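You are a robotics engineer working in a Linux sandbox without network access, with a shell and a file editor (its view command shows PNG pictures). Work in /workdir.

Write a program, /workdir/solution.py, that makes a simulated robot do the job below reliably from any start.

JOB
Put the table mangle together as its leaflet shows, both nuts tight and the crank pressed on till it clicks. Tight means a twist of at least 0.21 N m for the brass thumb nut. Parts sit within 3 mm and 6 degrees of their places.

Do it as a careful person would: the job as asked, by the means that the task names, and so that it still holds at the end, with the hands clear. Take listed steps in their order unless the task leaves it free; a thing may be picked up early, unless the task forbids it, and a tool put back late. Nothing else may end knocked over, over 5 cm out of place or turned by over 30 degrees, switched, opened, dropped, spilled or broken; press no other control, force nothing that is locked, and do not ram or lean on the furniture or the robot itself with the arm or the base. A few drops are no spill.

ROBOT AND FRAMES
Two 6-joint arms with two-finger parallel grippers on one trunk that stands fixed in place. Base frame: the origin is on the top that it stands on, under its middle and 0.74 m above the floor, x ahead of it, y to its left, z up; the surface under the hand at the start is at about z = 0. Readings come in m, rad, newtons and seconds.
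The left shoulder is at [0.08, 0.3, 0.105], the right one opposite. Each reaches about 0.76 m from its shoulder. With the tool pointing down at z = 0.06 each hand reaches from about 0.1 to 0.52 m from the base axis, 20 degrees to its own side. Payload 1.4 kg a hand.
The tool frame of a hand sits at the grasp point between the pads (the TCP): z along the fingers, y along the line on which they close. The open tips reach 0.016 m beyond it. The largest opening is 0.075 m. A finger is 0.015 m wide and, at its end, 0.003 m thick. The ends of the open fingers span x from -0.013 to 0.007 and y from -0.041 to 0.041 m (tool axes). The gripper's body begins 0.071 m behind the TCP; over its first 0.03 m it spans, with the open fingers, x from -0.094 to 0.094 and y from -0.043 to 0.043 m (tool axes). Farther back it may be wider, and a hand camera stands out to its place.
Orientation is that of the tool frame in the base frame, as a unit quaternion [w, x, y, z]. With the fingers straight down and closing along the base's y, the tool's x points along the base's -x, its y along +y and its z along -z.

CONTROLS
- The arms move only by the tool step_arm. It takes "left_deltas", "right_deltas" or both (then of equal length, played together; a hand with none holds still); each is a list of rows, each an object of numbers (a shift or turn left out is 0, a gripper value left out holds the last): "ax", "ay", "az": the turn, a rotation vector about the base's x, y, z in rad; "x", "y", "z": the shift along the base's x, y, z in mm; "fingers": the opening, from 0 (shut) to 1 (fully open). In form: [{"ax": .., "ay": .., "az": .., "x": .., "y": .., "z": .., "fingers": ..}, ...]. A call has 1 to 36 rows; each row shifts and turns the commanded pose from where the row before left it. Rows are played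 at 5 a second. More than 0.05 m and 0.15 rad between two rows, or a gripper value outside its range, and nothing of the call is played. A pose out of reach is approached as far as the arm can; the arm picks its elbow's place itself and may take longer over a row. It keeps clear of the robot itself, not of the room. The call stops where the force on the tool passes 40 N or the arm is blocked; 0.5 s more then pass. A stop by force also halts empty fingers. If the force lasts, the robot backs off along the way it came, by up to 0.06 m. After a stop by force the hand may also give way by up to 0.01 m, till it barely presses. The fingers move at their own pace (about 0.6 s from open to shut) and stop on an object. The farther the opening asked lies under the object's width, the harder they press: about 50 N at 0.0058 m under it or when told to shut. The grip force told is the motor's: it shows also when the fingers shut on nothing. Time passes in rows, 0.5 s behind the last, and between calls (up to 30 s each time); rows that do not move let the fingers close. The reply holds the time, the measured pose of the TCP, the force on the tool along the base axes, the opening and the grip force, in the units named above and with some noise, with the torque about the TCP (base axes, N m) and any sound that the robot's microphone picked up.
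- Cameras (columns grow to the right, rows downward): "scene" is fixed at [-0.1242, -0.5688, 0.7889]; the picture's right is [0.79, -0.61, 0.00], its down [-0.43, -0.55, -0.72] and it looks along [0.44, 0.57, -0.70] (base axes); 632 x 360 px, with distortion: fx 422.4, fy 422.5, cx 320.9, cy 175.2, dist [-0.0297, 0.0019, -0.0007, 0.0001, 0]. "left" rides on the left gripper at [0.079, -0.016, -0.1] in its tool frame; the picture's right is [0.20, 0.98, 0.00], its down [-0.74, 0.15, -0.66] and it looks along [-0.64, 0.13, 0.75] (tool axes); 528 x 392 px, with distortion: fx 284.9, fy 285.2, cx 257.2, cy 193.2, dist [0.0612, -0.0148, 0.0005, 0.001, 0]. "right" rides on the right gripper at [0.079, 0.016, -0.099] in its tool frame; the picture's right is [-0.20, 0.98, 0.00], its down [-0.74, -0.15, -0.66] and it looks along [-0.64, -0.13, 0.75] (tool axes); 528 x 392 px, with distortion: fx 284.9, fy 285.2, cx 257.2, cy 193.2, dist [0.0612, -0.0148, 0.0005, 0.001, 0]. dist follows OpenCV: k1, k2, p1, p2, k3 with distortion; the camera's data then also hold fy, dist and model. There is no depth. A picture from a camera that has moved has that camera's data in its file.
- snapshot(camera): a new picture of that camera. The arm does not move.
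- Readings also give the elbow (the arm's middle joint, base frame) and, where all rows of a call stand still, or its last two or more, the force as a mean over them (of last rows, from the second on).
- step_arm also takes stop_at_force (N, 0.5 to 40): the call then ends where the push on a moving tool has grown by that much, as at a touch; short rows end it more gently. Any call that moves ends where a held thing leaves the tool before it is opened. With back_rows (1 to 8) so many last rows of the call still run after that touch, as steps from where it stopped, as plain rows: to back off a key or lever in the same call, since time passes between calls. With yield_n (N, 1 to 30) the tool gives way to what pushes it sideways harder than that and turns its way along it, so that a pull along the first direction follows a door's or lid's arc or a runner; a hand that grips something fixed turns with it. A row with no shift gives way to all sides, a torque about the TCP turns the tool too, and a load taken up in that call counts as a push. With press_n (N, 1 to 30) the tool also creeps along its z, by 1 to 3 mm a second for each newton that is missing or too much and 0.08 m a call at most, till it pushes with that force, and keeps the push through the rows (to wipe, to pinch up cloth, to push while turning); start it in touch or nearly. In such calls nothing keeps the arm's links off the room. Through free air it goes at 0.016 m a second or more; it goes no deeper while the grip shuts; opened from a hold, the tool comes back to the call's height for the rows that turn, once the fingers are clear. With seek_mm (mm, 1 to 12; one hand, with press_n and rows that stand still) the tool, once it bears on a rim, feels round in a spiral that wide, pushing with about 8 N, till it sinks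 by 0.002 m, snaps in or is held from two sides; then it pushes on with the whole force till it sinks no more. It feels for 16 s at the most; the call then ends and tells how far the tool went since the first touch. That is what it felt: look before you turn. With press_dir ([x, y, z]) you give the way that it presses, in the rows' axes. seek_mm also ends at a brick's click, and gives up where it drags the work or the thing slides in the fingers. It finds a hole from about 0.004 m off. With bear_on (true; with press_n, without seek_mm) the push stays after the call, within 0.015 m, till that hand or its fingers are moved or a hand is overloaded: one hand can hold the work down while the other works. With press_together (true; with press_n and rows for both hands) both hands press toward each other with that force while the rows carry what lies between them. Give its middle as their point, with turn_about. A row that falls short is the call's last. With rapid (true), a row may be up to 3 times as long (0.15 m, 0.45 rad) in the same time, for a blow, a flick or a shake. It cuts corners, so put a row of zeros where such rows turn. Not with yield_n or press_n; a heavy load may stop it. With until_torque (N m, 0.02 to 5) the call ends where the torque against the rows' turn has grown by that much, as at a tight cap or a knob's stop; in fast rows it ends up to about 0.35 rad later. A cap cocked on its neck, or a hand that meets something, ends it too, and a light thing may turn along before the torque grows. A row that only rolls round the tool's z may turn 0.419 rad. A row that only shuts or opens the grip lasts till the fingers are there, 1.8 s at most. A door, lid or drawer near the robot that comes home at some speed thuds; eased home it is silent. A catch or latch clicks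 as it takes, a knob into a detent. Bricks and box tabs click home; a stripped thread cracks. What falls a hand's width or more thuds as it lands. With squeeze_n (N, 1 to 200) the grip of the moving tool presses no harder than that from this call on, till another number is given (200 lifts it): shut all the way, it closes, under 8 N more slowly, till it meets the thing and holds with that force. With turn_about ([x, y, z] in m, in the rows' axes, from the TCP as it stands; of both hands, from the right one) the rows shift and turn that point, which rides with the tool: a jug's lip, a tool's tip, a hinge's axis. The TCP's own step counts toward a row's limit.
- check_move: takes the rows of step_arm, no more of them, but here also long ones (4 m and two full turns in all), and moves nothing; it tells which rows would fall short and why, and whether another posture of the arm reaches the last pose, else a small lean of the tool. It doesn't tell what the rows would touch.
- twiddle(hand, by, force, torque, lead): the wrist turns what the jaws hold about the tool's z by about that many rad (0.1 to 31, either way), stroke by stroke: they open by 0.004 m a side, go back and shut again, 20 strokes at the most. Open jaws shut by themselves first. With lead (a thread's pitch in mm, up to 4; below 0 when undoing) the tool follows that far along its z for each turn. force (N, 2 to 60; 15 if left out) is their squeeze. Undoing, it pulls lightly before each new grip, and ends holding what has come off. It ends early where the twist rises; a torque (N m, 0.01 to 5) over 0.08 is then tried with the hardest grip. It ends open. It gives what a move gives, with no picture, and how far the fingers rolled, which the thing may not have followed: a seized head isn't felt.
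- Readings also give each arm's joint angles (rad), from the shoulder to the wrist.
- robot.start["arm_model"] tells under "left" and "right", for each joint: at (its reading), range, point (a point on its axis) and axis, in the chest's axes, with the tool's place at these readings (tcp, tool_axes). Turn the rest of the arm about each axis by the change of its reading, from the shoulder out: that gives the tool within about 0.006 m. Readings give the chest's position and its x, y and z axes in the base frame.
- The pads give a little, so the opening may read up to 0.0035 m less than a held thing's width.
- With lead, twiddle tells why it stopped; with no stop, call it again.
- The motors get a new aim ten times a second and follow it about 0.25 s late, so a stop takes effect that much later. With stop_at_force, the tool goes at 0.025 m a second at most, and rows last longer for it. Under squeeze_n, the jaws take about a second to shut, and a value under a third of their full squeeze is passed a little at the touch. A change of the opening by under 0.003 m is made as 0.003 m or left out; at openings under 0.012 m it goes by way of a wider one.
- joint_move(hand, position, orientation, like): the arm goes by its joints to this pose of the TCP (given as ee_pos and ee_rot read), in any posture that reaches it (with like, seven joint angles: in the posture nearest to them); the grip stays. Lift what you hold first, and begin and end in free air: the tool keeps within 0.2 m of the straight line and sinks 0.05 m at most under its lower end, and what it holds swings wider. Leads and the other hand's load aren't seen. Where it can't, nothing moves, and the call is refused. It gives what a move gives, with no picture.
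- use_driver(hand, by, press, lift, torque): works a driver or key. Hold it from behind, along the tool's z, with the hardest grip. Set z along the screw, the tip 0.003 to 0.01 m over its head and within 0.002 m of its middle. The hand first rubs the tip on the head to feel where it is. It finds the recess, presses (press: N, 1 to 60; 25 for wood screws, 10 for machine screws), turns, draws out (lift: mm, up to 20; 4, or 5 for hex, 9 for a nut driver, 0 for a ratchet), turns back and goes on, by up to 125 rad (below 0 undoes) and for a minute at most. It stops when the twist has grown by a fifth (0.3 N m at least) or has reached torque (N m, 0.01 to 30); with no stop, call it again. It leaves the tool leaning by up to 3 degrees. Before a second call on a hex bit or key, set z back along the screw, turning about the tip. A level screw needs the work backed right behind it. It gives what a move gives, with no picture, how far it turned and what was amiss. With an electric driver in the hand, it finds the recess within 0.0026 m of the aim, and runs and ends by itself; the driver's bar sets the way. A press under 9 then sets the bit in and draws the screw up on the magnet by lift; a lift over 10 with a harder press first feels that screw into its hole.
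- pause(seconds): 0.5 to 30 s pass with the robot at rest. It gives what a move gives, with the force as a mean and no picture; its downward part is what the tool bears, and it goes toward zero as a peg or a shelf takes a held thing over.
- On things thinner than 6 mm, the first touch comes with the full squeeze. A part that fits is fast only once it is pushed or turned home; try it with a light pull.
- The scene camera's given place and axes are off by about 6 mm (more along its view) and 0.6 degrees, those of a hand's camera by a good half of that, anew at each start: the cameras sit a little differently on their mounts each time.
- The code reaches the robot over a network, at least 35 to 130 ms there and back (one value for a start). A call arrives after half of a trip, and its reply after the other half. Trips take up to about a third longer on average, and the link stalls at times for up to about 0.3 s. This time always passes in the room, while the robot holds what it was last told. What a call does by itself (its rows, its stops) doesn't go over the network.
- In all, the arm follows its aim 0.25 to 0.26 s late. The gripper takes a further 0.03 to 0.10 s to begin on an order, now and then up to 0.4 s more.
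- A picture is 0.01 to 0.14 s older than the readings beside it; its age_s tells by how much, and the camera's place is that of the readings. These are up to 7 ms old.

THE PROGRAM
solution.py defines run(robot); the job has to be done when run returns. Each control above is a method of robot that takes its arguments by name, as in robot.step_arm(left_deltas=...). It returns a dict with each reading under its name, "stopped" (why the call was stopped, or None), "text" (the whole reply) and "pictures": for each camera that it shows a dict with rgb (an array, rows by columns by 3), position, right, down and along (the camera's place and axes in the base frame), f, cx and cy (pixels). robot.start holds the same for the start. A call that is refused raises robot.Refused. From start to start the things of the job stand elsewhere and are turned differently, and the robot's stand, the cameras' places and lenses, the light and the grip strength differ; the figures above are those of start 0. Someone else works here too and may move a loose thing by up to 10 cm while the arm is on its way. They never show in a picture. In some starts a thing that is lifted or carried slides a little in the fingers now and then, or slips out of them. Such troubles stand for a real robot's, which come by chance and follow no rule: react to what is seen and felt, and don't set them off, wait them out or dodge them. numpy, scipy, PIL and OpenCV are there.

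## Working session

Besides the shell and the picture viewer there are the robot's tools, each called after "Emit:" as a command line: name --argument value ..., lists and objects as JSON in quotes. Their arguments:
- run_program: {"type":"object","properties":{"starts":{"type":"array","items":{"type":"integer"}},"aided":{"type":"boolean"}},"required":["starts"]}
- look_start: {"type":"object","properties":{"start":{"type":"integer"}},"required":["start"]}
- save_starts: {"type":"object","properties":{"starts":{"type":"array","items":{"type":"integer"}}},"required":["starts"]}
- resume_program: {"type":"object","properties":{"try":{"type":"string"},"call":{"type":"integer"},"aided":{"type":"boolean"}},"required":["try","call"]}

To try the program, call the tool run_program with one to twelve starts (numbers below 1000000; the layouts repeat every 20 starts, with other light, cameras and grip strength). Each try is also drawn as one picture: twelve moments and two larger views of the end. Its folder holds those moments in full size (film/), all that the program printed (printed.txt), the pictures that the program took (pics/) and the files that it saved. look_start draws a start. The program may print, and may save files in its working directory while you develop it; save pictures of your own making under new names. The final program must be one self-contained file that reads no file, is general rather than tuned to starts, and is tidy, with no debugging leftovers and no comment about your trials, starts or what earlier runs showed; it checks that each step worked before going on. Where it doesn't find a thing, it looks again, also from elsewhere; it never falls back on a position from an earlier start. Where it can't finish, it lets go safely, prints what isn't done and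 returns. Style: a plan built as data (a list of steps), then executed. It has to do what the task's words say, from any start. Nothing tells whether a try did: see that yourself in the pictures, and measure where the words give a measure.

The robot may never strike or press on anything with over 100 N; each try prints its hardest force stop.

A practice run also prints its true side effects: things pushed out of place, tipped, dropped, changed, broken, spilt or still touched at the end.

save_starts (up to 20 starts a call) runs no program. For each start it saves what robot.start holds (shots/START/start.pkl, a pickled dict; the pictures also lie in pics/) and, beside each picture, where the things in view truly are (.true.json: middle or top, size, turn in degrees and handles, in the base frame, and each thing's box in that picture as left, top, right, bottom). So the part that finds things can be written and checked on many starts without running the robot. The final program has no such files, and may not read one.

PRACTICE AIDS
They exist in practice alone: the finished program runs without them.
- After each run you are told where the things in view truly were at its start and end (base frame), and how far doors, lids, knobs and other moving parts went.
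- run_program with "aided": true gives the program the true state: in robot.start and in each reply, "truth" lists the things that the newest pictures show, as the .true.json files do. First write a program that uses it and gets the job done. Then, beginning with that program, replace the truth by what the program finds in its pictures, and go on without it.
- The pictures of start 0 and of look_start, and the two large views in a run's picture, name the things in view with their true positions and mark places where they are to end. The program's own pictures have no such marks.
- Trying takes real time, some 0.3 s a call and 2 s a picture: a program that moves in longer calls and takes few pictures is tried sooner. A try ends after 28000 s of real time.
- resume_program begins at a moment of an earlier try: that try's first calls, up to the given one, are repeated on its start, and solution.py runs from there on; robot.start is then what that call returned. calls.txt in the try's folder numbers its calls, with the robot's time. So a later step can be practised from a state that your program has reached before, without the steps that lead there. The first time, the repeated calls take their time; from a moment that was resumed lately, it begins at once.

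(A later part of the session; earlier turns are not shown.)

```bash
cd /workdir; export OMP_NUM_THREADS=1; grep -n "finds" src/*.py dev/harness.py | cut -c1-170; grep -n "1.08" src/30_vision.py | cut -c1-80; cat src/85_fastening.py; grep -n -A45 "STEP 15" runs/025_start101/log.txt | cut -c1-230 | head -70
```

```text
src/75_finding.py:139:        self.finds, self.mirages, self.unseen = [], [], np.ones(Ground.cells.shape[:2])
src/75_finding.py:287:            self.finds.append((part.kind, part.middle))
src/75_finding.py:298:            company = [nearness(point, 120) for kind, point in self.finds if (kind.size < 100) == small]
src/75_finding.py:365:        self.zones, self.finds, self.unseen = [leaflet_zone(self.frame.local)], [], np.ones_like(self.unseen)
71:            return self.mask("white") * np.clip((level / np.maximum(wide, cv2


# ----------------------------------------------------------------------------
# Screwing nuts down and pressing the crank on
# ----------------------------------------------------------------------------

NUT_PINCH = 14.0
FINGERTIP = np.array([4.0, 0, 13.5])
NUT_GAP, LIGHT_SQUEEZE, FIRM_SQUEEZE = 40.0, 12.0, 30.0
TIGHT_TWIST = 0.25
BACKING, HARDEST_PUSH = 12.0, 36.0
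BEARING_STEP = 5 * DEG
Stroke = namedtuple("Stroke", "worth arm tool start sweep")


class Assembler(Fitter):
    def best_stroke(self, nut, seat):
        """The longest clockwise sweep round a stud that a hand can make at all the nut's heights."""
        bearings = np.arange(0, -2 * math.pi, -BEARING_STEP)
        turns = np.array([turn(Z, bearing) for bearing in bearings])
        axes = [self.frame.placed() @ seat.pose @ shift(z=height) for height in (TIGHT_Z - THREAD_Z, 5)]
        strokes = []
        for arm in self.arms.values():
            space = self.space(arm, (nut,), parked=True)
            for tilt in np.arange(-70, 71, 10) * DEG:
                tool = shift(z=NUT_PINCH) @ turn(Y, math.pi + tilt) @ shift(z=-PAD)
                joints = np.array([arm.solve(axis @ turns @ tool) for axis in axes])
                good = (arm.room(joints).min(0) > 0.08) & (np.abs(joints[..., 4]).max(0) < 1.15)
                if good.any():
                    good[good] = space.clearance(joints[:, good].reshape(-1, 6), 40).reshape(2, -1).min(0) > 2.5
                for first in np.flatnonzero(good & ~np.roll(good, 1)):
                    sweep = (np.roll(good, -first).argmin() - 1) * BEARING_STEP
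                    spare = max(0.0, sweep - 2.6) / 2
                    strokes.append(Stroke(min(sweep, 2.6) - 0.3 * abs(tilt), arm, tool, bearings[first] - spare, sweep - 2 * spare))
        if not strokes:
            raise Trouble("the nut is out of reach")
        return max(strokes, key=lambda stroke: stroke.worth)

    def on_nut(self, nut, seat, stroke, bearing, lift=0.0):
        height = relative(self.frame, nut)[2, 3] + lift
        return self.frame.placed() @ shift(*seat.pose[:2, 3], height) @ turn(Z, bearing) @ stroke.tool

    def twist(self, arm, nut):
        """The torque against a clockwise turn of the nut, in N m."""
        lever = (arm.placed() - nut.placed())[:3, 3] / 1000
        return arm.torque[2] + np.cross(lever, arm.force)[2]

    def sweep(self, nut, seat, stroke, start, end, lift, **options):
        tools = [self.on_nut(nut, seat, stroke, bearing, lift) for bearing in spread(start, end, 0.12)[1:]]
        self.play(stroke.arm, stroke.arm.solve(np.array(tools)), **options)

    def tighten(self, seat):
        """Run a nut down its stud stroke by stroke, and turn it firmly till it stands the twist."""
        nut = next(part for part in self.parts if part.seat is seat)
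        stroke = self.best_stroke(nut, seat)
        arm, end = stroke.arm, stroke.start - stroke.sweep
        self.park(self.other(arm))
        self.travel(arm, arm.solve(self.on_nut(nut, seat, stroke, stroke.start, 30)), NUT_GAP)
        arm.escape = arm.placed()
        self.look(arm, nut)
        self.straight(arm, self.on_nut(nut, seat, stroke, stroke.start), 4)
        free, squeeze, tight = [0.1], LIGHT_SQUEEZE, False
        for count in range(int(14 * math.pi / stroke.sweep) + 14):
            self.belief.widen(nut, nut.wobble(sigmas((0, 0, 0.4), 0)))
            self.look(arm, nut)
            self.settle(arm, self.on_nut(nut, seat, stroke, stroke.start), 0.8, 3)
            height = relative(self.frame, nut)[2, 3]
            if height < TIGHT_Z + 0.7 or count * stroke.sweep > 13 * math.pi:
                squeeze = min(max(FIRM_SQUEEZE, squeeze + 2), 45)
            self.set_fingers(arm, 0, squeeze_n=squeeze)
            if abs(arm.gap - 27.2) > 2.5:
                raise Trouble("the fingers did not close on the nut as they should")
            marks, twists = np.linspace(stroke.start, end, 3 if squeeze == LIGHT_SQUEEZE else 9), []
            for last, bearing in zip(marks, marks[1:]):
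                self.sweep(nut, seat, stroke, last, bearing, -1.5, free=False)
                twists.append(self.twist(arm, nut))
                tight = squeeze > LIGHT_SQUEEZE and twists[-1] > np.median(free) + TIGHT_TWIST
                if tight:
                    break
            self.note('k%d z %.1f sq %d twist %s' % (count, height, squeeze, np.round(twists, 2)), arm, arm.placed())
            free += twists * (squeeze == LIGHT_SQUEEZE)
            self.set_fingers(arm, NUT_GAP)
            if tight:
                break
            self.sweep(nut, seat, stroke, bearing, stroke.start, 0)
        self.look(arm, nut)
        self.straight(arm, self.on_nut(nut, seat, stroke, bearing, 14))
        self.sweep(nut, seat, stroke, bearing, stroke.start, 14)
        self.straight(arm, arm.escape)
        arm.escape = None
        if not tight or relative(self.frame, nut)[2, 3] > TIGHT_Z + 2.5:
            raise Trouble("the nut is not down and tight")

    def best_poke(self, arm, point, way):
        """The tool's pose for pushing at a point along a way with the shut fingertips."""
        level = shift(*point)
        level[:3, :3] = np.array([*across(way), way]).T
        tools = np.array([level @ turn(Z, bearing) @ turn(X, lean) @ turn(Z, roll) @ shift(*-FINGERTIP)
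                          for bearing in np.arange(0, 360, 20) * DEG for lean in np.arange(5, 56, 10) * DEG
                          for roll in np.arange(0, 360, 20) * DEG])
        joints = np.array([arm.solve(shift(*-back * way) @ tools) for back in (8, 30, -12)])
        rows = np.flatnonzero(arm.room(joints).min(0) > 0.12)
        leads = np.array([arm.lead(joints[0, row], 30 * way, FINGERTIP) for row in rows]).reshape(-1, 6)
        costs = np.linalg.norm(leads, axis=1) + (arm.room(joints[0, rows] + leads) < 0.05)
        rows, costs = rows[np.argsort(costs)[:80]], np.sort(costs)[:80]
        clear = self.space(arm, parked=True).clearance(joints[:2, rows].reshape(-1, 6), 0).reshape(2, -1).min(0) > 2.5
        if not clear.any():
            raise Blocked("no way to push there")
        return tools[rows[clear][0]]

    def touch(self, arm, body, point, way):
        """Set the shut fingertips against a point of a body; returns the tool's pose there."""
        tool = self.best_poke(arm, apply(body.placed(), point), way)
        self.travel(arm, arm.solve(shift(*-30 * way) @ tool), 0)
        arm.escape = arm.placed()
        for back in (14, 6):
            self.look(arm, body)
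            tool = shift(*apply(body.placed(), point) - apply(tool, FINGERTIP)) @ tool
            self.settle(arm, shift(*-back * way) @ tool, loose=way)
        self.straight(arm, tool, 2, free=False)
        return tool

    def push(self, arm, tool, way, start, end):
        """Change the force of fingertips that rest on something, in N."""
        joints = arm.solve(tool)
        leads = np.array([arm.lead(joints, force * way, FINGERTIP) for force in np.linspace(start, end, 5)[1:]])
        self.play(arm, [joints] * len(leads), free=False, leads=leads)

    def press_crank(self, seat):
        """Press the crank on till it clicks, while the other hand holds the frame against the push."""
        crank, way = next(part for part in self.parts if part.seat is seat), self.frame.placed()[:3, 1]
        left, right, backing = self.arms["left"], self.arms["right"], None
        if self.clicks:
            return
        self.park(right)
        with suppress(Blocked):
            backing = self.touch(left, self.frame, (-20, 135.6, 90), -way)
        if backing is None:
            self.park(left)
        tool = aim = self.touch(right, crank, -24 * Y, way)
        if backing is not None:
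            self.push(left, backing, -way, 0, BACKING)
            self.note('back', left, backing)
        for force in spread(0, HARDEST_PUSH, 4)[1:]:
            self.push(right, aim, way, force - 4, force)
            self.note('push %d' % force, right, tool)
            off = apply(right.placed() - tool, FINGERTIP)
            if self.clicks or off @ way > 14:
                break
            aim = shift(*-0.7 * (off - (off @ way) * way)) @ aim
        self.push(right, tool, way, force, 0)
        if backing is not None:
            self.push(left, backing, -way, BACKING, 0)
        self.recover(False)
        self.belief.widen(self.frame, self.frame.straying())
        self.belief.widen(crank, crank.wobble(seated_doubt(seat)))
        self.look(right, crank)
        self.save_rel('pressed', crank)
        if not self.clicks:
            raise Trouble("the crank has not clicked")
1809:STEP 15 tighten the right nut #644 t1098
1810-      play #645 l 25 off [-1.7 -0.5  0.5] dq [ 0.67 -0.46  0.39 -0.31  0.49  0.24] push [ 1 -1 -1  1 -1  1] c [-0.14  0.14  0.19 -0.06  0.14  0.05] w [0.11 0.27 0.17 0.18 0.2  0.23] F [ 1.6 -1.   1.5] W 0.00
1811-      play #646 r 16 off [17.2  5.   7.4] dq [ 0.43 -1.12  0.88 -6.07  0.15  0.33] push [-1  1 -1  1 -1 -1] c [ 0.09 -0.05 -0.1   0.44  0.07  0.39] w [0.12 0.32 0.22 0.26 0.19 0.21] F [4.6 1.  2.2] W 0.00
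1812-      play #647 r 4 off [20.8  3.5  4. ] dq [ 0.11 -0.06 -0.01 -5.72 -0.03 -0.18] push [-1  1 -1  1 -1 -1] c [ 0.1  -0.07  0.03  0.72  0.08  0.53] w [0.12 0.32 0.22 0.27 0.19 0.2 ] F [-7.8  1.5 -5.8] W 0.00
1813-      play #648 r 4 off [20.8  3.2  0.3] dq [ 0.03  0.01  0.75 -6.13 -0.15  0.29] push [-1  1  1  1 -1  1] c [ 0.13 -0.14  0.12  1.    0.08  0.61] w [0.12 0.32 0.22 0.28 0.19 0.21] F [-3.1  1.3 -2.4] W 0.00
1814-      play #649 r 3 off [19.2  2.6 -0.9] dq [ 0.01 -0.22  1.32 -6.05 -0.07  0.16] push [-1  1 -1  1  1 -1] c [ 0.18 -0.15  0.23  1.28  0.1   0.69] w [0.12 0.31 0.22 0.29 0.19 0.2 ] F [ 0.3  1.5 -1.3] W 0.00
1815-      play #650 r 3 off [22.3  3.   3.1] dq [ 0.    0.32 -0.38 -5.73 -0.1   0.05] push [-1  1 -1  1  1 -1] c [ 0.17 -0.2   0.35  1.56  0.12  0.78] w [0.12 0.31 0.22 0.3  0.19 0.2 ] F [-3.9  1.3 -3.2] W 0.00
1816-TROUBLE #650 tighten the right nut: the arm did not get where it was sent 
1817- Traceback (most recent call last):
1818-  File "solution.py", line 2661, in carry_out
1819-    step.action(assembler, *step.arguments)
1820-    ~~~~~~~~~~~^^^^^^^^^^^^^^^^^^^^^^^^^^^^
1821-  File "solution.py", line 2510, in tighten
1822-    self.travel(arm, arm.solve(self.on_nut(nut, seat, stroke, stroke.start, 30)), NUT_GAP)
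1823-    ~~~~~~~~~~~^^^^^^^^^^^^^^^^^^^^^^^^^^^^^^^^^^^^^^^^^^^^^^^^^^^^^^^^^^^^^^^^^^^^^^^^^^^
1824-  File "solution.py", line 1562, in travel
1825-    raise Trouble("the arm did not get where it was sent")
1826-<run_path>.Trouble: the arm did not get where it was sent
1827-
1828-      play #651 r 3 off [18.5  2.7  3.4] dq [ 0.   -0.62  1.05 -5.91 -0.17 -0.04] push [-1 -1  1  1  1 -1] c [ 0.17 -0.21  0.45  1.81  0.17  0.74] w [0.12 0.31 0.23 0.31 0.19 0.2 ] F [3.  2.  0.4] W 0.00
1829-      play #652 r 4 off [20.3  2.8  3.2] dq [ 0.   -0.18  0.39 -5.86 -0.12  0.09] push [-1  1 -1  1  1 -1] c [ 0.16 -0.24  0.56  2.    0.22  0.71] w [0.12 0.31 0.22 0.31 0.19 0.2 ] F [-3.9 -0.2 -2.8] W 0.00
1830-      play #653 r 4 off [19.4  2.6 -2.3] dq [-0.   -0.04  1.34 -5.99 -0.07  0.04] push [-1  1 -1  1  1 -1] c [ 0.15 -0.37  0.56  2.    0.25  0.69] w [0.12 0.3  0.22 0.32 0.2  0.2 ] F [-2.3  1.5 -3. ] W 0.00
1831-      play #654 r 3 off [19.9  2.6  2.7] dq [ 0.03 -0.39  0.78 -6.04  0.04  0.09] push [-1  1 -1  1  1 -1] c [ 0.15 -0.4   0.64  2.    0.23  0.66] w [0.12 0.29 0.22 0.33 0.2  0.2 ] F [ 5.7 -1.1  2.7] W 0.00
1832-      play #655 r 4 off [18.7  2.5  0.5] dq [ 0.01 -0.23  0.98 -5.7  -0.04  0.01] push [-1  1 -1  1  1 -1] c [ 0.23 -0.46  0.69  2.    0.23  0.64] w [0.12 0.29 0.22 0.33 0.2  0.2 ] F [-2.6  1.4 -2. ] W 0.00
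1833-TROUBLE #655 tighten the right nut: the arm did not get where it was sent 
1834- Traceback (most recent call last):
1835-  File "solution.py", line 2661, in carry_out
1836-    step.action(assembler, *step.arguments)
1837-    ~~~~~~~~~~~^^^^^^^^^^^^^^^^^^^^^^^^^^^^
1838-  File "solution.py", line 2510, in tighten
1839-    self.travel(arm, arm.solve(self.on_nut(nut, seat, stroke, stroke.start, 30)), NUT_GAP)
1840-    ~~~~~~~~~~~^^^^^^^^^^^^^^^^^^^^^^^^^^^^^^^^^^^^^^^^^^^^^^^^^^^^^^^^^^^^^^^^^^^^^^^^^^^
1841-  File "solution.py", line 1562, in travel
1842-    raise Trouble("the arm did not get where it was sent")
1843-<run_path>.Trouble: the arm did not get where it was sent
1844-
1845-      play #656 r 3 off [18.6  2.3  0.5] dq [ 0.   -0.29  1.07 -5.75 -0.01  0.  ] push [-1  1 -1  1  1 -1] c [ 0.22 -0.52  0.72  2.    0.22  0.62] w [0.12 0.29 0.22 0.34 0.19 0.2 ] F [-2.2  0.5 -1.1] W 0.00
1846-      play #657 r 3 off [18.3  2.3  1.9] dq [ 0.   -0.43  0.99 -5.68 -0.02 -0.06] push [-1  1 -1  1  1 -1] c [ 0.2  -0.55  0.76  2.    0.22  0.61] w [0.12 0.28 0.22 0.34 0.19 0.2 ] F [-2.   1.  -2.9] W 0.00
1847-      play #658 r 3 off [18.2  2.4  2.3] dq [ 0.   -0.52  1.06 -5.73 -0.09 -0.16] push [-1  1 -1  1  1 -1] c [ 0.19 -0.56  0.8   2.    0.21  0.6 ] w [0.12 0.28 0.22 0.35 0.19 0.2 ] F [-1.8  1.9 -2.6] W 0.00
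1848-      play #659 r 3 off [17.6  1.9  1.1] dq [ 0.   -0.76  1.66 -6.13  0.12  0.63] push [-1  1 -1  1  1  1] c [ 0.18 -0.57  0.82  2.    0.19  0.63] w [0.12 0.28 0.22 0.35 0.19 0.21] F [-0.6  0.2 -1.2] W 0.00
1849-      play #660 r 3 off [18.8  2.7  4.5] dq [ 0.08 -0.79  1.02 -6.15  0.09  0.25] push [-1  1 -1  1 -1 -1] c [ 0.18 -0.54  0.88  2.    0.19  0.74] w [0.12 0.28 0.22 0.35 0.19 0.2 ] F [5.1 1.1 2. ] W 0.00
1850-TROUBLE #660 tighten the right nut: the arm did not get where it was sent 
1851- Traceback (most recent call last):
1852-  File "solution.py", line 2661, in carry_out
1853-    step.action(assembler, *step.arguments)
1854-    ~~~~~~~~~~~^^^^^^^^^^^^^^^^^^^^^^^^^^^^
```

```bash
cd /workdir; export OMP_NUM_THREADS=1; sed -n 135,228p src/50_belief.py; sed -n 58,116p src/40_arm.py; sed -n 640,650p runs/025_start101/calls.txt | cut -c1-200; sed -n 646,650p runs/025_start101/stiff.txt >/dev/null; tail -40 runs/025_start101/stiff.txt | head -3 | awk '{for(i=2;i<=13;i++)printf "%.3f ",$i; print ""}'
```

```text
    @property
    def burden(self):
        """Points on the load, in the tool's frame."""
        return None if self.load is None else apply(self.load.local, self.load.kind.load)

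    def placed(self, change=None):
        extra = 0 if change is None else change[self.slots[:6]] + change[self.slots[6:]]
        return link_poses(self.parent.placed(change), self.joints + extra)[-1]

    def correct(self, change):
        self.error = self.error + change

    def solve(self, tool):
        return solve_joints(self.parent.local, tool)

    def room(self, joints):
        return joint_room(joints - self.offsets)

    def motors(self, reading):
        w, x, y, z = reading[self.name + "_ee_rot"]
        pose = shift(*1000 * np.array(reading[self.name + "_ee_pos"]))
        pose[:3, :3] = Rotation.from_quat([x, y, z, w]).as_matrix()
        return solve_joints(arm_base(self.name), pose)

    def read(self, reading):
        self.follow(self.motors(reading))
        self.gap = 1000 * reading[self.name + "_finger_gap"]
        self.force = np.array(reading[self.name + "_ft_force"])
        self.torque = np.array(reading[self.name + "_wrist_torque"])

    def follow(self, motors):
        self.motor_joints = np.where(np.isfinite(motors), motors, self.link)
        self.link = np.clip(self.link, self.motor_joints - BACKLASH, self.motor_joints + BACKLASH)

    def lead(self, joints, force, point):
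        """How far the joints' aims must lead for the tool to exert a force at one of its points."""
        poses = link_poses(self.parent.local, joints)
        levers = apply(poses[-1], point) - np.array([pose[:3, 3] for pose in poses[:6]])
        return (np.cross(levers, force) * [pose[:3, axis] for pose, axis in zip(poses, AXES)]).sum(1) / STIFFNESS

    def bear(self, weight, point):
        self.weight, self.weighs_at = weight, point
        self.drive_doubt[12] = self.drive_doubt[:, 12] = 0
        self.drive_doubt[12, 12] = (0.25 * weight) ** 2

    def rows(self, path, fingers, leads):
        """The rows for a path of joint angles; each joint is led by what friction and loads hold back."""
        rows, last = [], self.joints
        for joints, lead in zip(path, np.broadcast_to(leads, path.shape)):
            moving = np.abs(joints - last) * LEVER > 0.2
            self.push = np.where(moving, np.sign(joints - last), self.push)
            last = np.where(moving, joints, last)
            lead = lead + self.bias + self.push * self.band + self.lead(joints, self.weight * Z, self.weighs_at)
            aim = link_poses(arm_base(self.name), np.clip(joints - self.offsets + lead, LOWEST, HIGHEST))[-1]
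            step = np.round((aim - self.aim)[:3, 3], 1)
            spin = np.round(Rotation.from_matrix(aim[:3, :3] @ self.aim[:3, :3].T).as_rotvec(), 3)
            self.aim[:3, 3] += step
            self.aim[:3, :3] = turn(spin)[:3, :3] @ self.aim[:3, :3]
            rows.append(dict(zip(("x", "y", "z", "ax", "ay", "az"), map(float, [*step, *spin]))))
            if fingers is not None:
                rows[-1]["fingers"] = float(np.clip(fingers / FULL_GAP, 0, 1))
        return rows

    def lose_aim(self):
        """A move has fallen short, so that the robot's aim is known only from where the arm rests."""
        self.bias = np.clip(self.bias, -0.3 * DEG, 0.3 * DEG)
        lead = self.bias + self.push * self.band + self.lead(self.joints, self.weight * Z, self.weighs_at)
        self.aim = link_poses(arm_base(self.name), self.motor_joints + lead)[-1]
        self.drive_doubt[:6, :6] += np.diag(FRICTION ** 2)

    def travelled(self, distance):
        """After a move the small errors are partly new."""
        keep = 0.99 * math.exp(-distance / 0.3)
        self.error[6:] *= keep
        self.belief.loosen(self.slots[6:], SLACK_SIGMA * math.sqrt(1 - keep ** 2), keep)
        drift = (0.012 + 0.08 * (1 - keep)) * DEG
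        self.drive_doubt += np.diag(np.square(np.r_[np.full(6, drift), 0.015 * FRICTION, 0]))

    def learn_drive(self, moved):
        """A joint that was moved in free air rests on an edge of its friction band."""
        base = arm_base(self.name)
        command = solve_joints(base, self.aim)
        scatter = np.array([solve_joints(base, self.aim @ motion(step)) - command for step in np.diag(AIM_SIGMA)])[:, moved]
        slope = np.c_[np.eye(6), np.diag(self.push), self.lead(self.joints, Z, self.weighs_at)][moved]
        surprise = (command - self.motor_joints)[moved] - slope @ np.r_[self.bias, self.band, self.weight]
        cross = self.drive_doubt @ slope.T
        trust = np.linalg.inv(slope @ cross + scatter.T @ scatter + (0.06 * DEG) ** 2 * np.eye(len(slope)))
        if np.isfinite(trust).all():
            gain = cross @ trust / max(1.0, math.sqrt(surprise @ trust @ surprise) / 4)
            change = gain @ surprise
            self.bias, self.weight = np.clip(self.bias + change[:6], -2 * DEG, 2 * DEG), self.weight + change[12]
            self.band = np.clip(self.band + change[6:12], 0.2 * FRICTION, 3 * FRICTION)
            self.drive_doubt -= (gain @ cross.T + cross @ gain.T) / 2
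def joint_room(joints):
    """How far the joints are from their limits, the stretched arm and the wrist's dead point."""
    room = np.minimum(joints - LOWEST, HIGHEST - joints).min(-1)
    room = np.minimum(room, np.minimum(0.8 * (joints[..., 2] - BEND - 0.36), 1.4 - np.abs(joints[..., 4])))
    return np.nan_to_num(room, nan=-9.0)


def finger_pieces(side, gap):
    def section(z, near, outer):
        part = (9.8 - z) / 66.8
        return [(x, y, z) for x in (near, -6 - 62 * part) for y in (-0.8 + 3.9 * part, outer)]

    tip = [(x, y, z) for x, z in ((7.9, 13.2), (-6, 9.8)) for y in (-0.8, 2.4)]
    knee, root = section(-13, 7.7, 7.2), section(-55.1, 7.9, 24.5)
    foot = [(x, y, -64) for x in (7.9, -68) for y in (4.1, 24.5)]
    return [Hull((np.array(corners) + gap / 2 * Y) * (1, side, 1), "grey") for corners in (tip + knee, knee + root + foot)]


@lru_cache(maxsize=None)
def fingers_solid(gap):
    return Solid(finger_pieces(1, gap) + finger_pieces(-1, gap), 2.5)


OWN_PALM = Solid([box((-94, 12), (-75, 75), (-110, -62), "grey")], 50)
WRIST = Solid([box((-96, 12), (-45, 45), (-95, -62), "grey"), Rod((-44, 0, -95), (-44, 0, -200), 36, "grey"),
               Rod((-15, 0, -114), (100, 0, -108), 22, "grey")], 50)


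def finger_balls():
    """Balls (x, y, z, radius) that fill the finger whose pad lies at y = 0."""
    balls = []
    for z, far, radius in ((13, -8, 2), (9.5, -11, 2), (5.5, -14, 2.3), (1, -17, 2.7), (-5, -22, 3.2), (-12, -28, 3.8),
                           (-21, -36, 5.5), (-32, -50, 8), (-45, -76, 10.5), (-59, -98, 13.5)):
        balls += [(x, radius, z, radius) for x in spread(far + radius, 8 - radius, 1.7 * radius)]
    return np.array(balls)


def ball_row(start, end, radius):
    count = int(np.linalg.norm(np.subtract(end, start)) / radius) + 2
    return [(*point, radius) for point in np.linspace(start, end, count)]


FINGER_BALLS = finger_balls()
LINK_BALLS = {
    1: np.array(ball_row((0, 0, 110), (0, 0, 215), 36) + [(0, 0, UPPER, 48)]),
    2: np.array(ball_row((-60, 0, 40), (-60, 0, 245), 33) + [(-55, 0, 30, 44)]),
    3: np.array(ball_row((0, 0, 0), (-45, 0, 40), 36) + [(-66, 0, 74, 42)]),
    5: np.array(ball_row((0, 0, 0), (0, 0, 60), 36)),
}
BASE_BALLS = np.array(ball_row((0, 0, 20), (0, 0, 70), 44) + [(20, y, 105, 38) for y in (-14, 14)])


@lru_cache(maxsize=None)
def hand_balls(hand, gap):
    palm = [(x, y, -80, 13) for x in spread(-83, -1, 21) for y in spread(-31, 31, 23)]
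    camera = camera_mount(hand)
    bracket = ball_row((-15, 0, -116), camera[:3, 3] - 14 * camera[:3, 2], 11) + [(*apply(camera, -12 * Z), 19)]
    fingers = [(FINGER_BALLS + (0, gap / 2, 0, 0)) * (1, s, 1, 1) for s in BOTH]
    return np.vstack([*fingers, palm, bracket])
640 1095.4 s snapshot
641 1096.8 s step_arm
642 1098.2 s step_arm
643 1098.3 s snapshot
644 1098.4 s snapshot
645 1104.7 s step_arm
646 1108.6 s step_arm
647 1110.0 s step_arm
648 1111.4 s step_arm
649 1112.7 s step_arm
650 1113.8 s step_arm
0.123 0.567 0.798 1.535 -0.865 -1.342 0.123 0.559 0.816 1.452 -0.869 -1.344 
0.123 0.568 0.796 1.536 -0.871 -1.349 0.125 0.558 0.805 1.451 -0.870 -1.351 
0.122 0.567 0.801 1.534 -0.871 -1.346 0.125 0.562 0.818 1.457 -0.872 -1.354 
```

```bash
cd /workdir; export OMP_NUM_THREADS=1; n=$(awk '/play #/{c++} /play #646/{print c}' runs/025_start101/log.txt); sed -n "$((n-3)),$((n+3))p" runs/025_start101/stiff.txt | awk '{printf "%s ",$1; for(i=2;i<=13;i++)printf "%.3f ",$i; print ""}'; python3 - <<'EOF'
import glob,numpy as np
R=[]
for f in glob.glob('/workdir/runs/02[45]*/stiff.txt'):
    for l in open(f):
        w=l.split();R.append((f.split('/')[-2],w[0],np.array(w[1:13],float)))
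A=np.array([r[2] for r in R]);hi=[i for i in range(len(R)) if A[i,3]>1.47]
print(len(A),len(hi));last=None
for i in hi:
    k=(R[i][0],round(A[i,4],1))
    if k!=last: print(R[i][0],R[i][1],A[i,:6].round(2),'d %.3f'%(A[i,9]-A[i,3]))
    last=k
EOF
grep -n "def leeway" -B2 -A62 src/60_planning.py
```

```text
right 0.861 0.472 1.078 0.688 0.051 0.082 0.861 0.473 1.096 0.683 0.049 0.072 
right 0.857 0.536 0.867 0.852 0.050 0.082 0.856 0.525 0.887 0.832 0.048 0.074 
left 0.942 -0.476 0.998 1.309 -0.046 -0.023 0.956 -0.479 1.005 1.304 -0.034 -0.024 
right 0.121 0.575 0.778 1.535 -0.874 -1.355 0.127 0.552 0.802 1.452 -0.869 -1.351 
right 0.121 0.577 0.781 1.535 -0.874 -1.353 0.125 0.571 0.787 1.459 -0.872 -1.360 
right 0.121 0.575 0.793 1.533 -0.873 -1.343 0.122 0.572 0.800 1.451 -0.874 -1.350 
right 0.122 0.575 0.785 1.535 -0.867 -1.349 0.120 0.568 0.810 1.453 -0.873 -1.353 
11736 176
025_start103 left [-0.3   0.18  1.27  1.48 -0.08  1.39] d -0.003
025_start103 left [-0.28  0.23  1.3   1.49 -0.05  1.4 ] d -0.009
025_start103 left [-0.3   0.2   1.28  1.51 -0.06  1.38] d -0.004
025_start103 left [-0.64  0.43  0.95  1.53 -0.66 -1.26] d -0.007
025_start103 left [-0.08  0.61  1.06  1.49  0.01 -1.55] d -0.006
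024_start5 left [-0.44  0.28  1.16  1.51 -0.71 -1.38] d 0.006
025_start117 left [-0.46  0.71  0.65  1.48 -0.03 -0.11] d -0.008
025_start117 right [ 0.05  0.53  0.96  1.53 -1.05 -1.36] d 0.006
025_start117 right [ 0.05  0.54  0.94  1.53 -1.03 -1.36] d -0.006
025_start117 left [-0.74  0.52  0.87  1.53 -0.86 -1.35] d -0.002
025_start117 left [-0.72  0.53  0.85  1.54 -0.84 -1.34] d -0.012
025_start101 right [ 0.12  0.58  0.78  1.54 -0.87 -1.36] d -0.083
024_start4 right [ 0.11  0.29  1.2   1.53 -0.86 -1.44] d -0.012
024_start4 right [ 0.12  0.3   1.19  1.52 -0.84 -1.44] d -0.007
024_start4 left [-0.9   0.33  1.16  1.54 -0.88 -1.55] d -0.002
024_start8 right [ 0.42  0.7   0.7   1.53 -1.05 -1.32] d -0.024
024_start8 left [-0.32  0.08  1.35  1.53 -0.46 -1.28] d -0.003
025_start118 right [ 0.17  0.41  1.05  1.52 -0.85 -1.36] d -0.002
025_start118 left [-0.76  0.27  1.17  1.54 -0.67 -1.29] d -0.003
025_start110 left [-0.37  0.55  0.85  1.49 -0.04 -0.17] d -0.003
025_start110 right [ 0.18  0.63  0.81  1.49 -1.03 -1.3 ] d -0.004
025_start110 left [-0.59  0.39  1.02  1.54 -0.67 -1.28] d -0.004
025_start116 right [ 0.22  0.81  0.49  1.54 -1.05 -1.17] d -0.006
025_start116 left [-0.65  0.27  1.22  1.48 -0.87 -1.46] d 0.000
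025_start114 left [-0.24  0.44  0.96  1.48  0.72  1.2 ] d 0.006
025_start114 right [ 0.39  0.79  0.55  1.48 -1.03 -1.14] d -0.045
025_start114 left [-0.44  0.26  1.25  1.54 -0.86 -1.51] d -0.014
024_start6 left [-0.16  0.63  0.76  1.54 -0.03  0.01] d -0.018
024_start6 left [-0.26  0.52  0.88  1.48  0.7   1.42] d 0.021
024_start6 left [-0.43  0.39  1.08  1.54 -0.89 -1.34] d -0.020
025_start115 left [-0.34  0.47  0.85  1.49  0.51  1.36] d 0.003
025_start115 left [-0.34  0.34  1.08  1.52 -0.67 -1.29] d 0.003
025_start115 left [-0.23  0.96  0.63  1.5   0.57 -1.69] d -0.031
024_start2 left [-0.42  0.59  0.78  1.51 -0.02 -0.19] d -0.016
024_start2 right [ 0.13  0.54  0.94  1.53 -1.06 -1.48] d -0.013
024_start2 left [-0.72  0.38  1.09  1.53 -0.86 -1.5 ] d -0.015
024_start0 left [-0.43  0.54  0.86  1.48 -0.05 -0.12] d 0.001
024_start0 left [-0.42  0.59  0.78  1.53 -0.04 -0.12] d -0.000
024_start0 right [ 0.15  0.64  0.78  1.53 -1.05 -1.42] d 0.003
024_start0 left [-0.73  0.38  1.1   1.53 -0.87 -1.34] d -0.002
024_start0 left [-2.17 -0.24  1.    3.92 -0.09  2.98] d 0.001
025_start109 left [-0.69  0.37  1.11  1.5  -0.9  -1.34] d 0.001
15-
16-
17:def leeway(arm, joints, gap):
18-    """How far the hand is from the zones that the robot keeps it out of, and the wrist from the arm's own axis."""
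19-    poses, balls = link_poses(np.eye(4), joints - arm.offsets), hand_balls(arm.name, round(gap))
20-    balls = balls[(balls[:, 3] > 7) | (np.arange(len(balls)) % 3 == 0)]
21-    centres = apply(poses[-1], balls[:, :3])
22-    feet = [box_distance(centres, (0, y, 0), (22, 82, 54)) for y in (0, -600 * SIDE[arm.name])]
23-    turret = box_distance(centres @ poses[0][:, :3, :3], (10, 0, 116), (37, 15, 28))
24-    wrist = (poses[4][:, :3, 3] * poses[0][:, :3, 0]).sum(1)
25-    return np.minimum((np.min([*feet, turret], 0) - balls[:, 3] - 21).min(1), wrist - 22)
26-
27-
28-def arm_balls(arm, joints, gap, load=None):
29-    """Centres (for each set of joint angles) and radii of the balls that fill an arm and its load."""
30-    poses = link_poses(arm.parent.local, joints)
31-    groups = [(poses[k], balls) for k, balls in LINK_BALLS.items()] + [(poses[-1], hand_balls(arm.name, round(gap)))]
32-    if load is not None:
33-        groups.append((poses[-1], np.c_[load, np.full(len(load), 2.0)]))
34-    return (np.concatenate([apply(pose, balls[:, :3]) for pose, balls in groups], -2),
35-            np.concatenate([balls[:, 3] for _, balls in groups]))
36-
37-
38-class Space:
39-    """The free space of one arm among placed solids, zones to keep out of and the other arm."""
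40-
41-    def __init__(self, arm, placed, zones, other, other_postures):
42-        self.arm, self.zones = arm, zones
43-        points = [apply(pose, solid.surface) for solid, pose in placed]
44-        self.tree = cKDTree(np.vstack(points + [-1000 * Z]), balanced_tree=False, compact_nodes=False)
45-        centres, radii = arm_balls(other, np.atleast_2d(other_postures), other.gap)
46-        picks = (radii > 10) | (np.arange(len(radii)) % 6 == 0)
47-        bases = [apply(each.parent.local, BASE_BALLS[:, :3]) for each in (arm, other)]
48-        self.balls = np.vstack([*centres[:, picks], *bases])
49-        self.radii = np.r_[np.tile(radii[picks] + 20, len(centres)), BASE_BALLS[:, 3] + 5, BASE_BALLS[:, 3] + 14]
50-
51-    def clearance(self, joints, gap, load=None, floor=0.0):
52-        """The least room round the arm for each set of joint angles, up to FAR."""
53-        joints = np.atleast_2d(joints)
54-        centres, radii = arm_balls(self.arm, joints, gap, load)
55-        upper = len(LINK_BALLS[1])
56-        room = np.minimum(centres[..., 2] - floor, np.hypot(centres[..., 0], centres[..., 1]) - POLE_RADIUS)
57-        for zone in self.zones:
58-            room = np.minimum(room, zone.distance(centres))
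59-        for group in (radii < 15, radii >= 15):
60-            near = self.tree.query(centres[:, group], distance_upper_bound=FAR + radii[group].max())[0]
61-            room[:, group] = np.minimum(room[:, group], near)
62-        room = np.minimum(np.minimum((room - radii).min(1), leeway(self.arm, joints, gap)), FAR)
63-        picks = np.flatnonzero((radii > 10) | (np.arange(len(radii)) % 6 == 0))
64-        picks = picks[picks >= upper + len(LINK_BALLS[2])]
65-        outer = centres[:, picks]
66-        between = cdist(outer.reshape(-1, 3), self.balls).reshape(*outer.shape[:2], len(self.balls)) - self.radii
67-        own = np.linalg.norm(outer[:, :, None] - centres[:, None, :upper], axis=3) - radii[:upper] - 14
68-        return np.minimum(room, (np.minimum(between.min(2), own.min(2)) - radii[picks]).min(1))
69-
70-    def passable(self, a, b, gap, load, margins):
71-        """Is the straight way between two postures clear? Near an end its own margin will do."""
72-        span = max(np.abs(b - a) @ LEVER, 1)
73-        parts = spread(0, 1, 12 / span)
74-        needed = np.minimum(margins[1], np.minimum(margins[0] + 0.15 * span * parts, margins[2] + 0.15 * span * (1 - parts)))
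75-        joints = a + np.outer(parts, b - a)
76-        return all((self.clearance(joints[k::5], gap, load) >= needed[k::5]).all()
77-                   for k in (2, 0, 4, 1, 3) if k < len(parts))
78-
79-    def waypoints(self, start, goal, scatter):
```

```bash
cd /workdir; export OMP_NUM_THREADS=1; awk '/STEP 9/{p=1} p' runs/025_start107/log.txt | grep -E "TROUBLE|PLAN|fingers #|SAYS" | cut -c1-170 | head -30; awk '/STEP 9/{p=1} p' runs/025_start107/log.txt | grep -E "play #" | awk '{s=$0; sub(/.*off \[/,"",s); sub(/\].*/,"",s); split(s,a," "); d=sqrt(a[1]^2+a[2]^2+a[3]^2); if(d>5) print $2,$3,$4,s}' | head -20; grep -n "thing" runs/025_start107/log.txt | tail -22 | cut -c1-100; sed -n 79,171p src/60_planning.py
```

```text
      fingers #323 l to 75: 75.0 {} 0.0 
TROUBLE #353 fit the left pressure block: the pressure block is not to be found 
TROUBLE #383 fit the left pressure block: no way to bring the pressure block to its place 
TROUBLE #389 fit the left pressure block: no way to bring the pressure block to its place 
TROUBLE #397 fit the left pressure block: no way to bring the pressure block to its place 
  PLAN 2.3 LL [(164, 566, 13)] w15 pick 32/0.25 seat 82/0.29
      fingers #432 l to 30: 31.2 {} 0.0 
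      fingers #445 l to 0: 0.0 {'squeeze_n': 25.0} 0.2 
      fingers #446 l to 30: 29.6 {} 0.0 
TROUBLE #446 fit the left pressure block: the fingers did not close on the pressure block as they should 
      fingers #447 l to 35: 34.8 {} 0.0 
      fingers #451 l to 75: 74.8 {} 0.0 
TROUBLE #504 fit the left pressure block: no way to bring the pressure block to its place 
TROUBLE #527 fit the left pressure block: no way to bring the pressure block to its place 
TROUBLE #533 fit the left pressure block: no way to bring the pressure block to its place 
TROUBLE #561 fit the left pressure block: no way to bring the pressure block to its place 
TROUBLE #576 fit the left pressure block: no way to bring the pressure block to its place 
#439 l 1 -0.5  1.2  6.2
#440 l 1 -0.4  1.1  5.8
#441 l 1 -0.4  1.   5.7
#442 l 1 -0.4  1.   5.7
#443 l 1 -0.4  0.8  5.6
#444 l 1 -0.3  1.   5.5
#448 l 7  0.1 -0.6 -7.7
#449 l 14 -1.1  0.5 -9.3
5490:   thing frame [445.6 205.   -0. ] [0.  0.  5.1]
5491:   thing roller rest [267.1 204.8   0. ] [ 0.  0. -1.]
5492:   thing nut [ 433.5 -166.7    1.5] [  0.    0.1 -66.9]
5493:   thing spring [371.8 -93.3  10.2] [112.3 -26.9 112.3]
5494:   thing spring [ 382.8 -170.6    2. ] [   0.     0.  -162.2]
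5495:   thing nut [424.6 -92.8   1.2] [ -0.1  -0.  -20.5]
5496:   thing crank [461.6 -84.8  13.4] [-0.1  0.   1.6]
5497:   thing feed board [370.7 489.4   2.9] [ -0.1   0.1 -88.9]
5498:   thing feed board [370.  569.4   2.7] [  0.1  -0.1 -88.9]
5499:   thing top beam [369.1 662.3   2.9] [ 0.1  0.1 91.2]
5500:   thing bearing [  -0. -124.   34.] [ -0.   0. 180.]
5501:   thing bearing [  0. 124.  34.] [ -0.   0. 180.]
5502:   thing wooden roller [ 0.  0. 58.] [  0. 150.   0.]
5503:   thing rubber roller [  0.   0. 102.] [  0. 150.   0.]
5504:   thing pressure block [   0. -124.  102.] [ -0.   0. 180.]
5505:   thing pressure block [534.5 596.5  10.9] [ 61.8 -68.1  78.6]
    def waypoints(self, start, goal, scatter):
        """Random postures round two ends and between them, mostly higher up."""
        parts = np.clip(DICE.uniform(-0.15, 1.15, (700, 1)), 0, 1)
        lifts = DICE.uniform(0, 0.7, parts.shape) * (0, -0.7, 0, -0.6, 0, 0)
        ways = [start + parts * (goal - start) + lifts + scatter * DICE.normal(size=(len(parts), 6)) * (0.5, 1, 1, 1, 1, 1)]
        for tool in link_poses(self.arm.parent.local, np.array([start, goal]))[-1]:
            steps = [30 * Z, 60 * Z, 100 * Z, *DICE.normal(40 * Z, 45, (50, 3))]
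            ways.append(self.arm.solve(np.array([shift(*step) @ tool for step in steps])))
        ways = np.vstack(ways)
        return ways[self.arm.room(ways) > 0.04]

    def route(self, start, goal, gap, load, margin):
        """Postures to pass through on a clear way, or None."""
        first, last = np.minimum(self.clearance(np.array([start, goal]), gap, load) - 1, margin)
        if self.passable(start, goal, gap, load, (first, margin, last)):
            return [goal]
        ways = self.waypoints(start, goal, DICE.uniform(0.2, 0.4))
        rooms = np.concatenate([self.clearance(batch, gap, load) for batch in np.array_split(ways, 8)])
        ways, rooms = np.vstack([start, goal, ways[rooms > margin + 2]]), np.r_[FAR, FAR, rooms[rooms > margin + 2]]

        @lru_cache(maxsize=None)
        def clear(a, b):
            return self.passable(ways[a], ways[b], gap, load, (first if a == 0 else margin, margin, last if b == 1 else margin))

        costs = cdist(ways * LEVER, ways * LEVER, "cityblock") ** 1.6 * (1 + 20 / rooms + 20 / rooms[:, None])
        for _ in range(150):
            before, chain = dijkstra(costs, indices=0, return_predecessors=True)[1], [1]
            while chain[0] > 0:
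                chain.insert(0, before[chain[0]])
            if chain[0] < 0:
                break
            blocked = [(a, b) for a, b in zip(chain, chain[1:]) if not clear(a, b)]
            if not blocked:
                for index in range(len(chain) - 2, 0, -1):
                    if clear(chain[index - 1], chain[index + 1]):
                        del chain[index]
                return list(ways[chain[1:]])
            for a, b in blocked:
                costs[a] *= np.where(np.abs(ways - ways[b]) @ LEVER < 150, 1.5, 1)
                costs[a, b] = 0
        return None


def joint_path(arm, start, postures, pace=1.0):
    """Joint angles row by row through the postures, easing in and out."""
    points = np.array([start, *postures])
    fine = np.vstack([np.linspace(a, b, 40, endpoint=False) for a, b in zip(points, points[1:])] + [points[-1:]])
    tools = link_poses(arm.parent.local, fine)[-1]
    steps = np.array([apart(a, b) for a, b in zip(tools, tools[1:])]) / (36 * pace, 0.11 * pace)
    effort = np.r_[0, np.cumsum(np.maximum(steps.max(1), np.abs(np.diff(fine, axis=0)).max(1) / (0.14 * pace)) + 1e-9)]
    count = int(math.ceil(effort[-1])) + 2
    speeds = np.minimum(1, np.minimum(np.arange(count) + 0.6, np.arange(count)[::-1] + 0.4) / 1.6)
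    marks = np.cumsum(speeds) / speeds.sum() * effort[-1]
    return np.stack([np.interp(marks, effort, column) for column in fine.T], 1)


def viewpoints(arm, target, distances):
    """Joint angles from which the camera sees a point just beyond the fingertips, or beside them."""
    rays = [(unit([0, -0.2, 1]), 15), (unit([-0.6, -0.3, 1]), 40), (unit([0.6, -0.3, 1]), 40)]
    rolls = np.array([turn(Z, roll) @ turn(unit(np.cross(ray, Z)), math.acos(ray[2]))
                      for ray, step in rays for roll in np.arange(0, 360, step) * DEG]) @ inverse(arm.camera.local)
    eyes = np.array([shift(*target) @ turn(Z, bearing) @ turn(Y, (90 + dip) * DEG) @ shift(z=-distance)
                     for bearing in np.arange(0, 360, 15) * DEG for dip in (12, 25, 40, 55, 70) for distance in distances])
    joints = arm.solve(eyes[:, None] @ rolls)
    return joints[(arm.room(joints) > 0.08) & (np.abs(joints[..., 0]) < 2.1)]


@lru_cache(maxsize=None)
def open_sight(hand):
    """On a grid of directions from the camera: which of them pass the open fingers and the palm."""
    flat = np.stack(np.meshgrid(np.arange(-45, 46), np.arange(-33, 34), indexing="ij"), -1).reshape(-1, 2) / 50
    back = inverse(camera_mount(hand))
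    depth = cast_all([(fingers_solid(FULL_GAP), back), (OWN_PALM, back)], unit(np.c_[flat, np.ones(len(flat))]))[0]
    passing = np.isinf(depth).reshape(91, 67).astype(np.uint8)
    return cv2.erode(passing, np.ones((7, 7)), borderType=cv2.BORDER_CONSTANT, borderValue=0).astype(bool)


def unhidden(hand, seen):
    """Which points, in the camera's frame, show well inside the picture and beside the fingers."""
    cells = np.clip(np.round(50 * seen[..., :2] / np.maximum(seen[..., 2:], 1)) + (45, 33), 0, (90, 66)).astype(int)
    return open_sight(hand)[cells[..., 0], cells[..., 1]] & (seen[..., 2] > 40)


def sharpness(doubt, marks, eyes, shown):
    """How well a body's marks would be known after seeing those that show from each eye, on a log scale."""
    slopes = np.array([np.c_[np.eye(3), np.cross(np.eye(3), mark).T] for mark in marks])
    squares = slopes.swapaxes(1, 2) @ slopes
    rays = marks - eyes[:, None]
    weights = shown / (0.2 + (0.005 * np.linalg.norm(rays, axis=2)) ** 2) / 2
    along = np.einsum("mna,nai->mni", unit(rays), slopes)
    information = np.einsum("mn,nij->mij", weights, squares) - (along * weights[..., None]).swapaxes(1, 2) @ along
    left = np.linalg.inv(np.eye(6) + doubt @ information) @ doubt
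    return -0.5 * np.log(np.einsum("mij,ji->m", left, squares.mean(0)))
```

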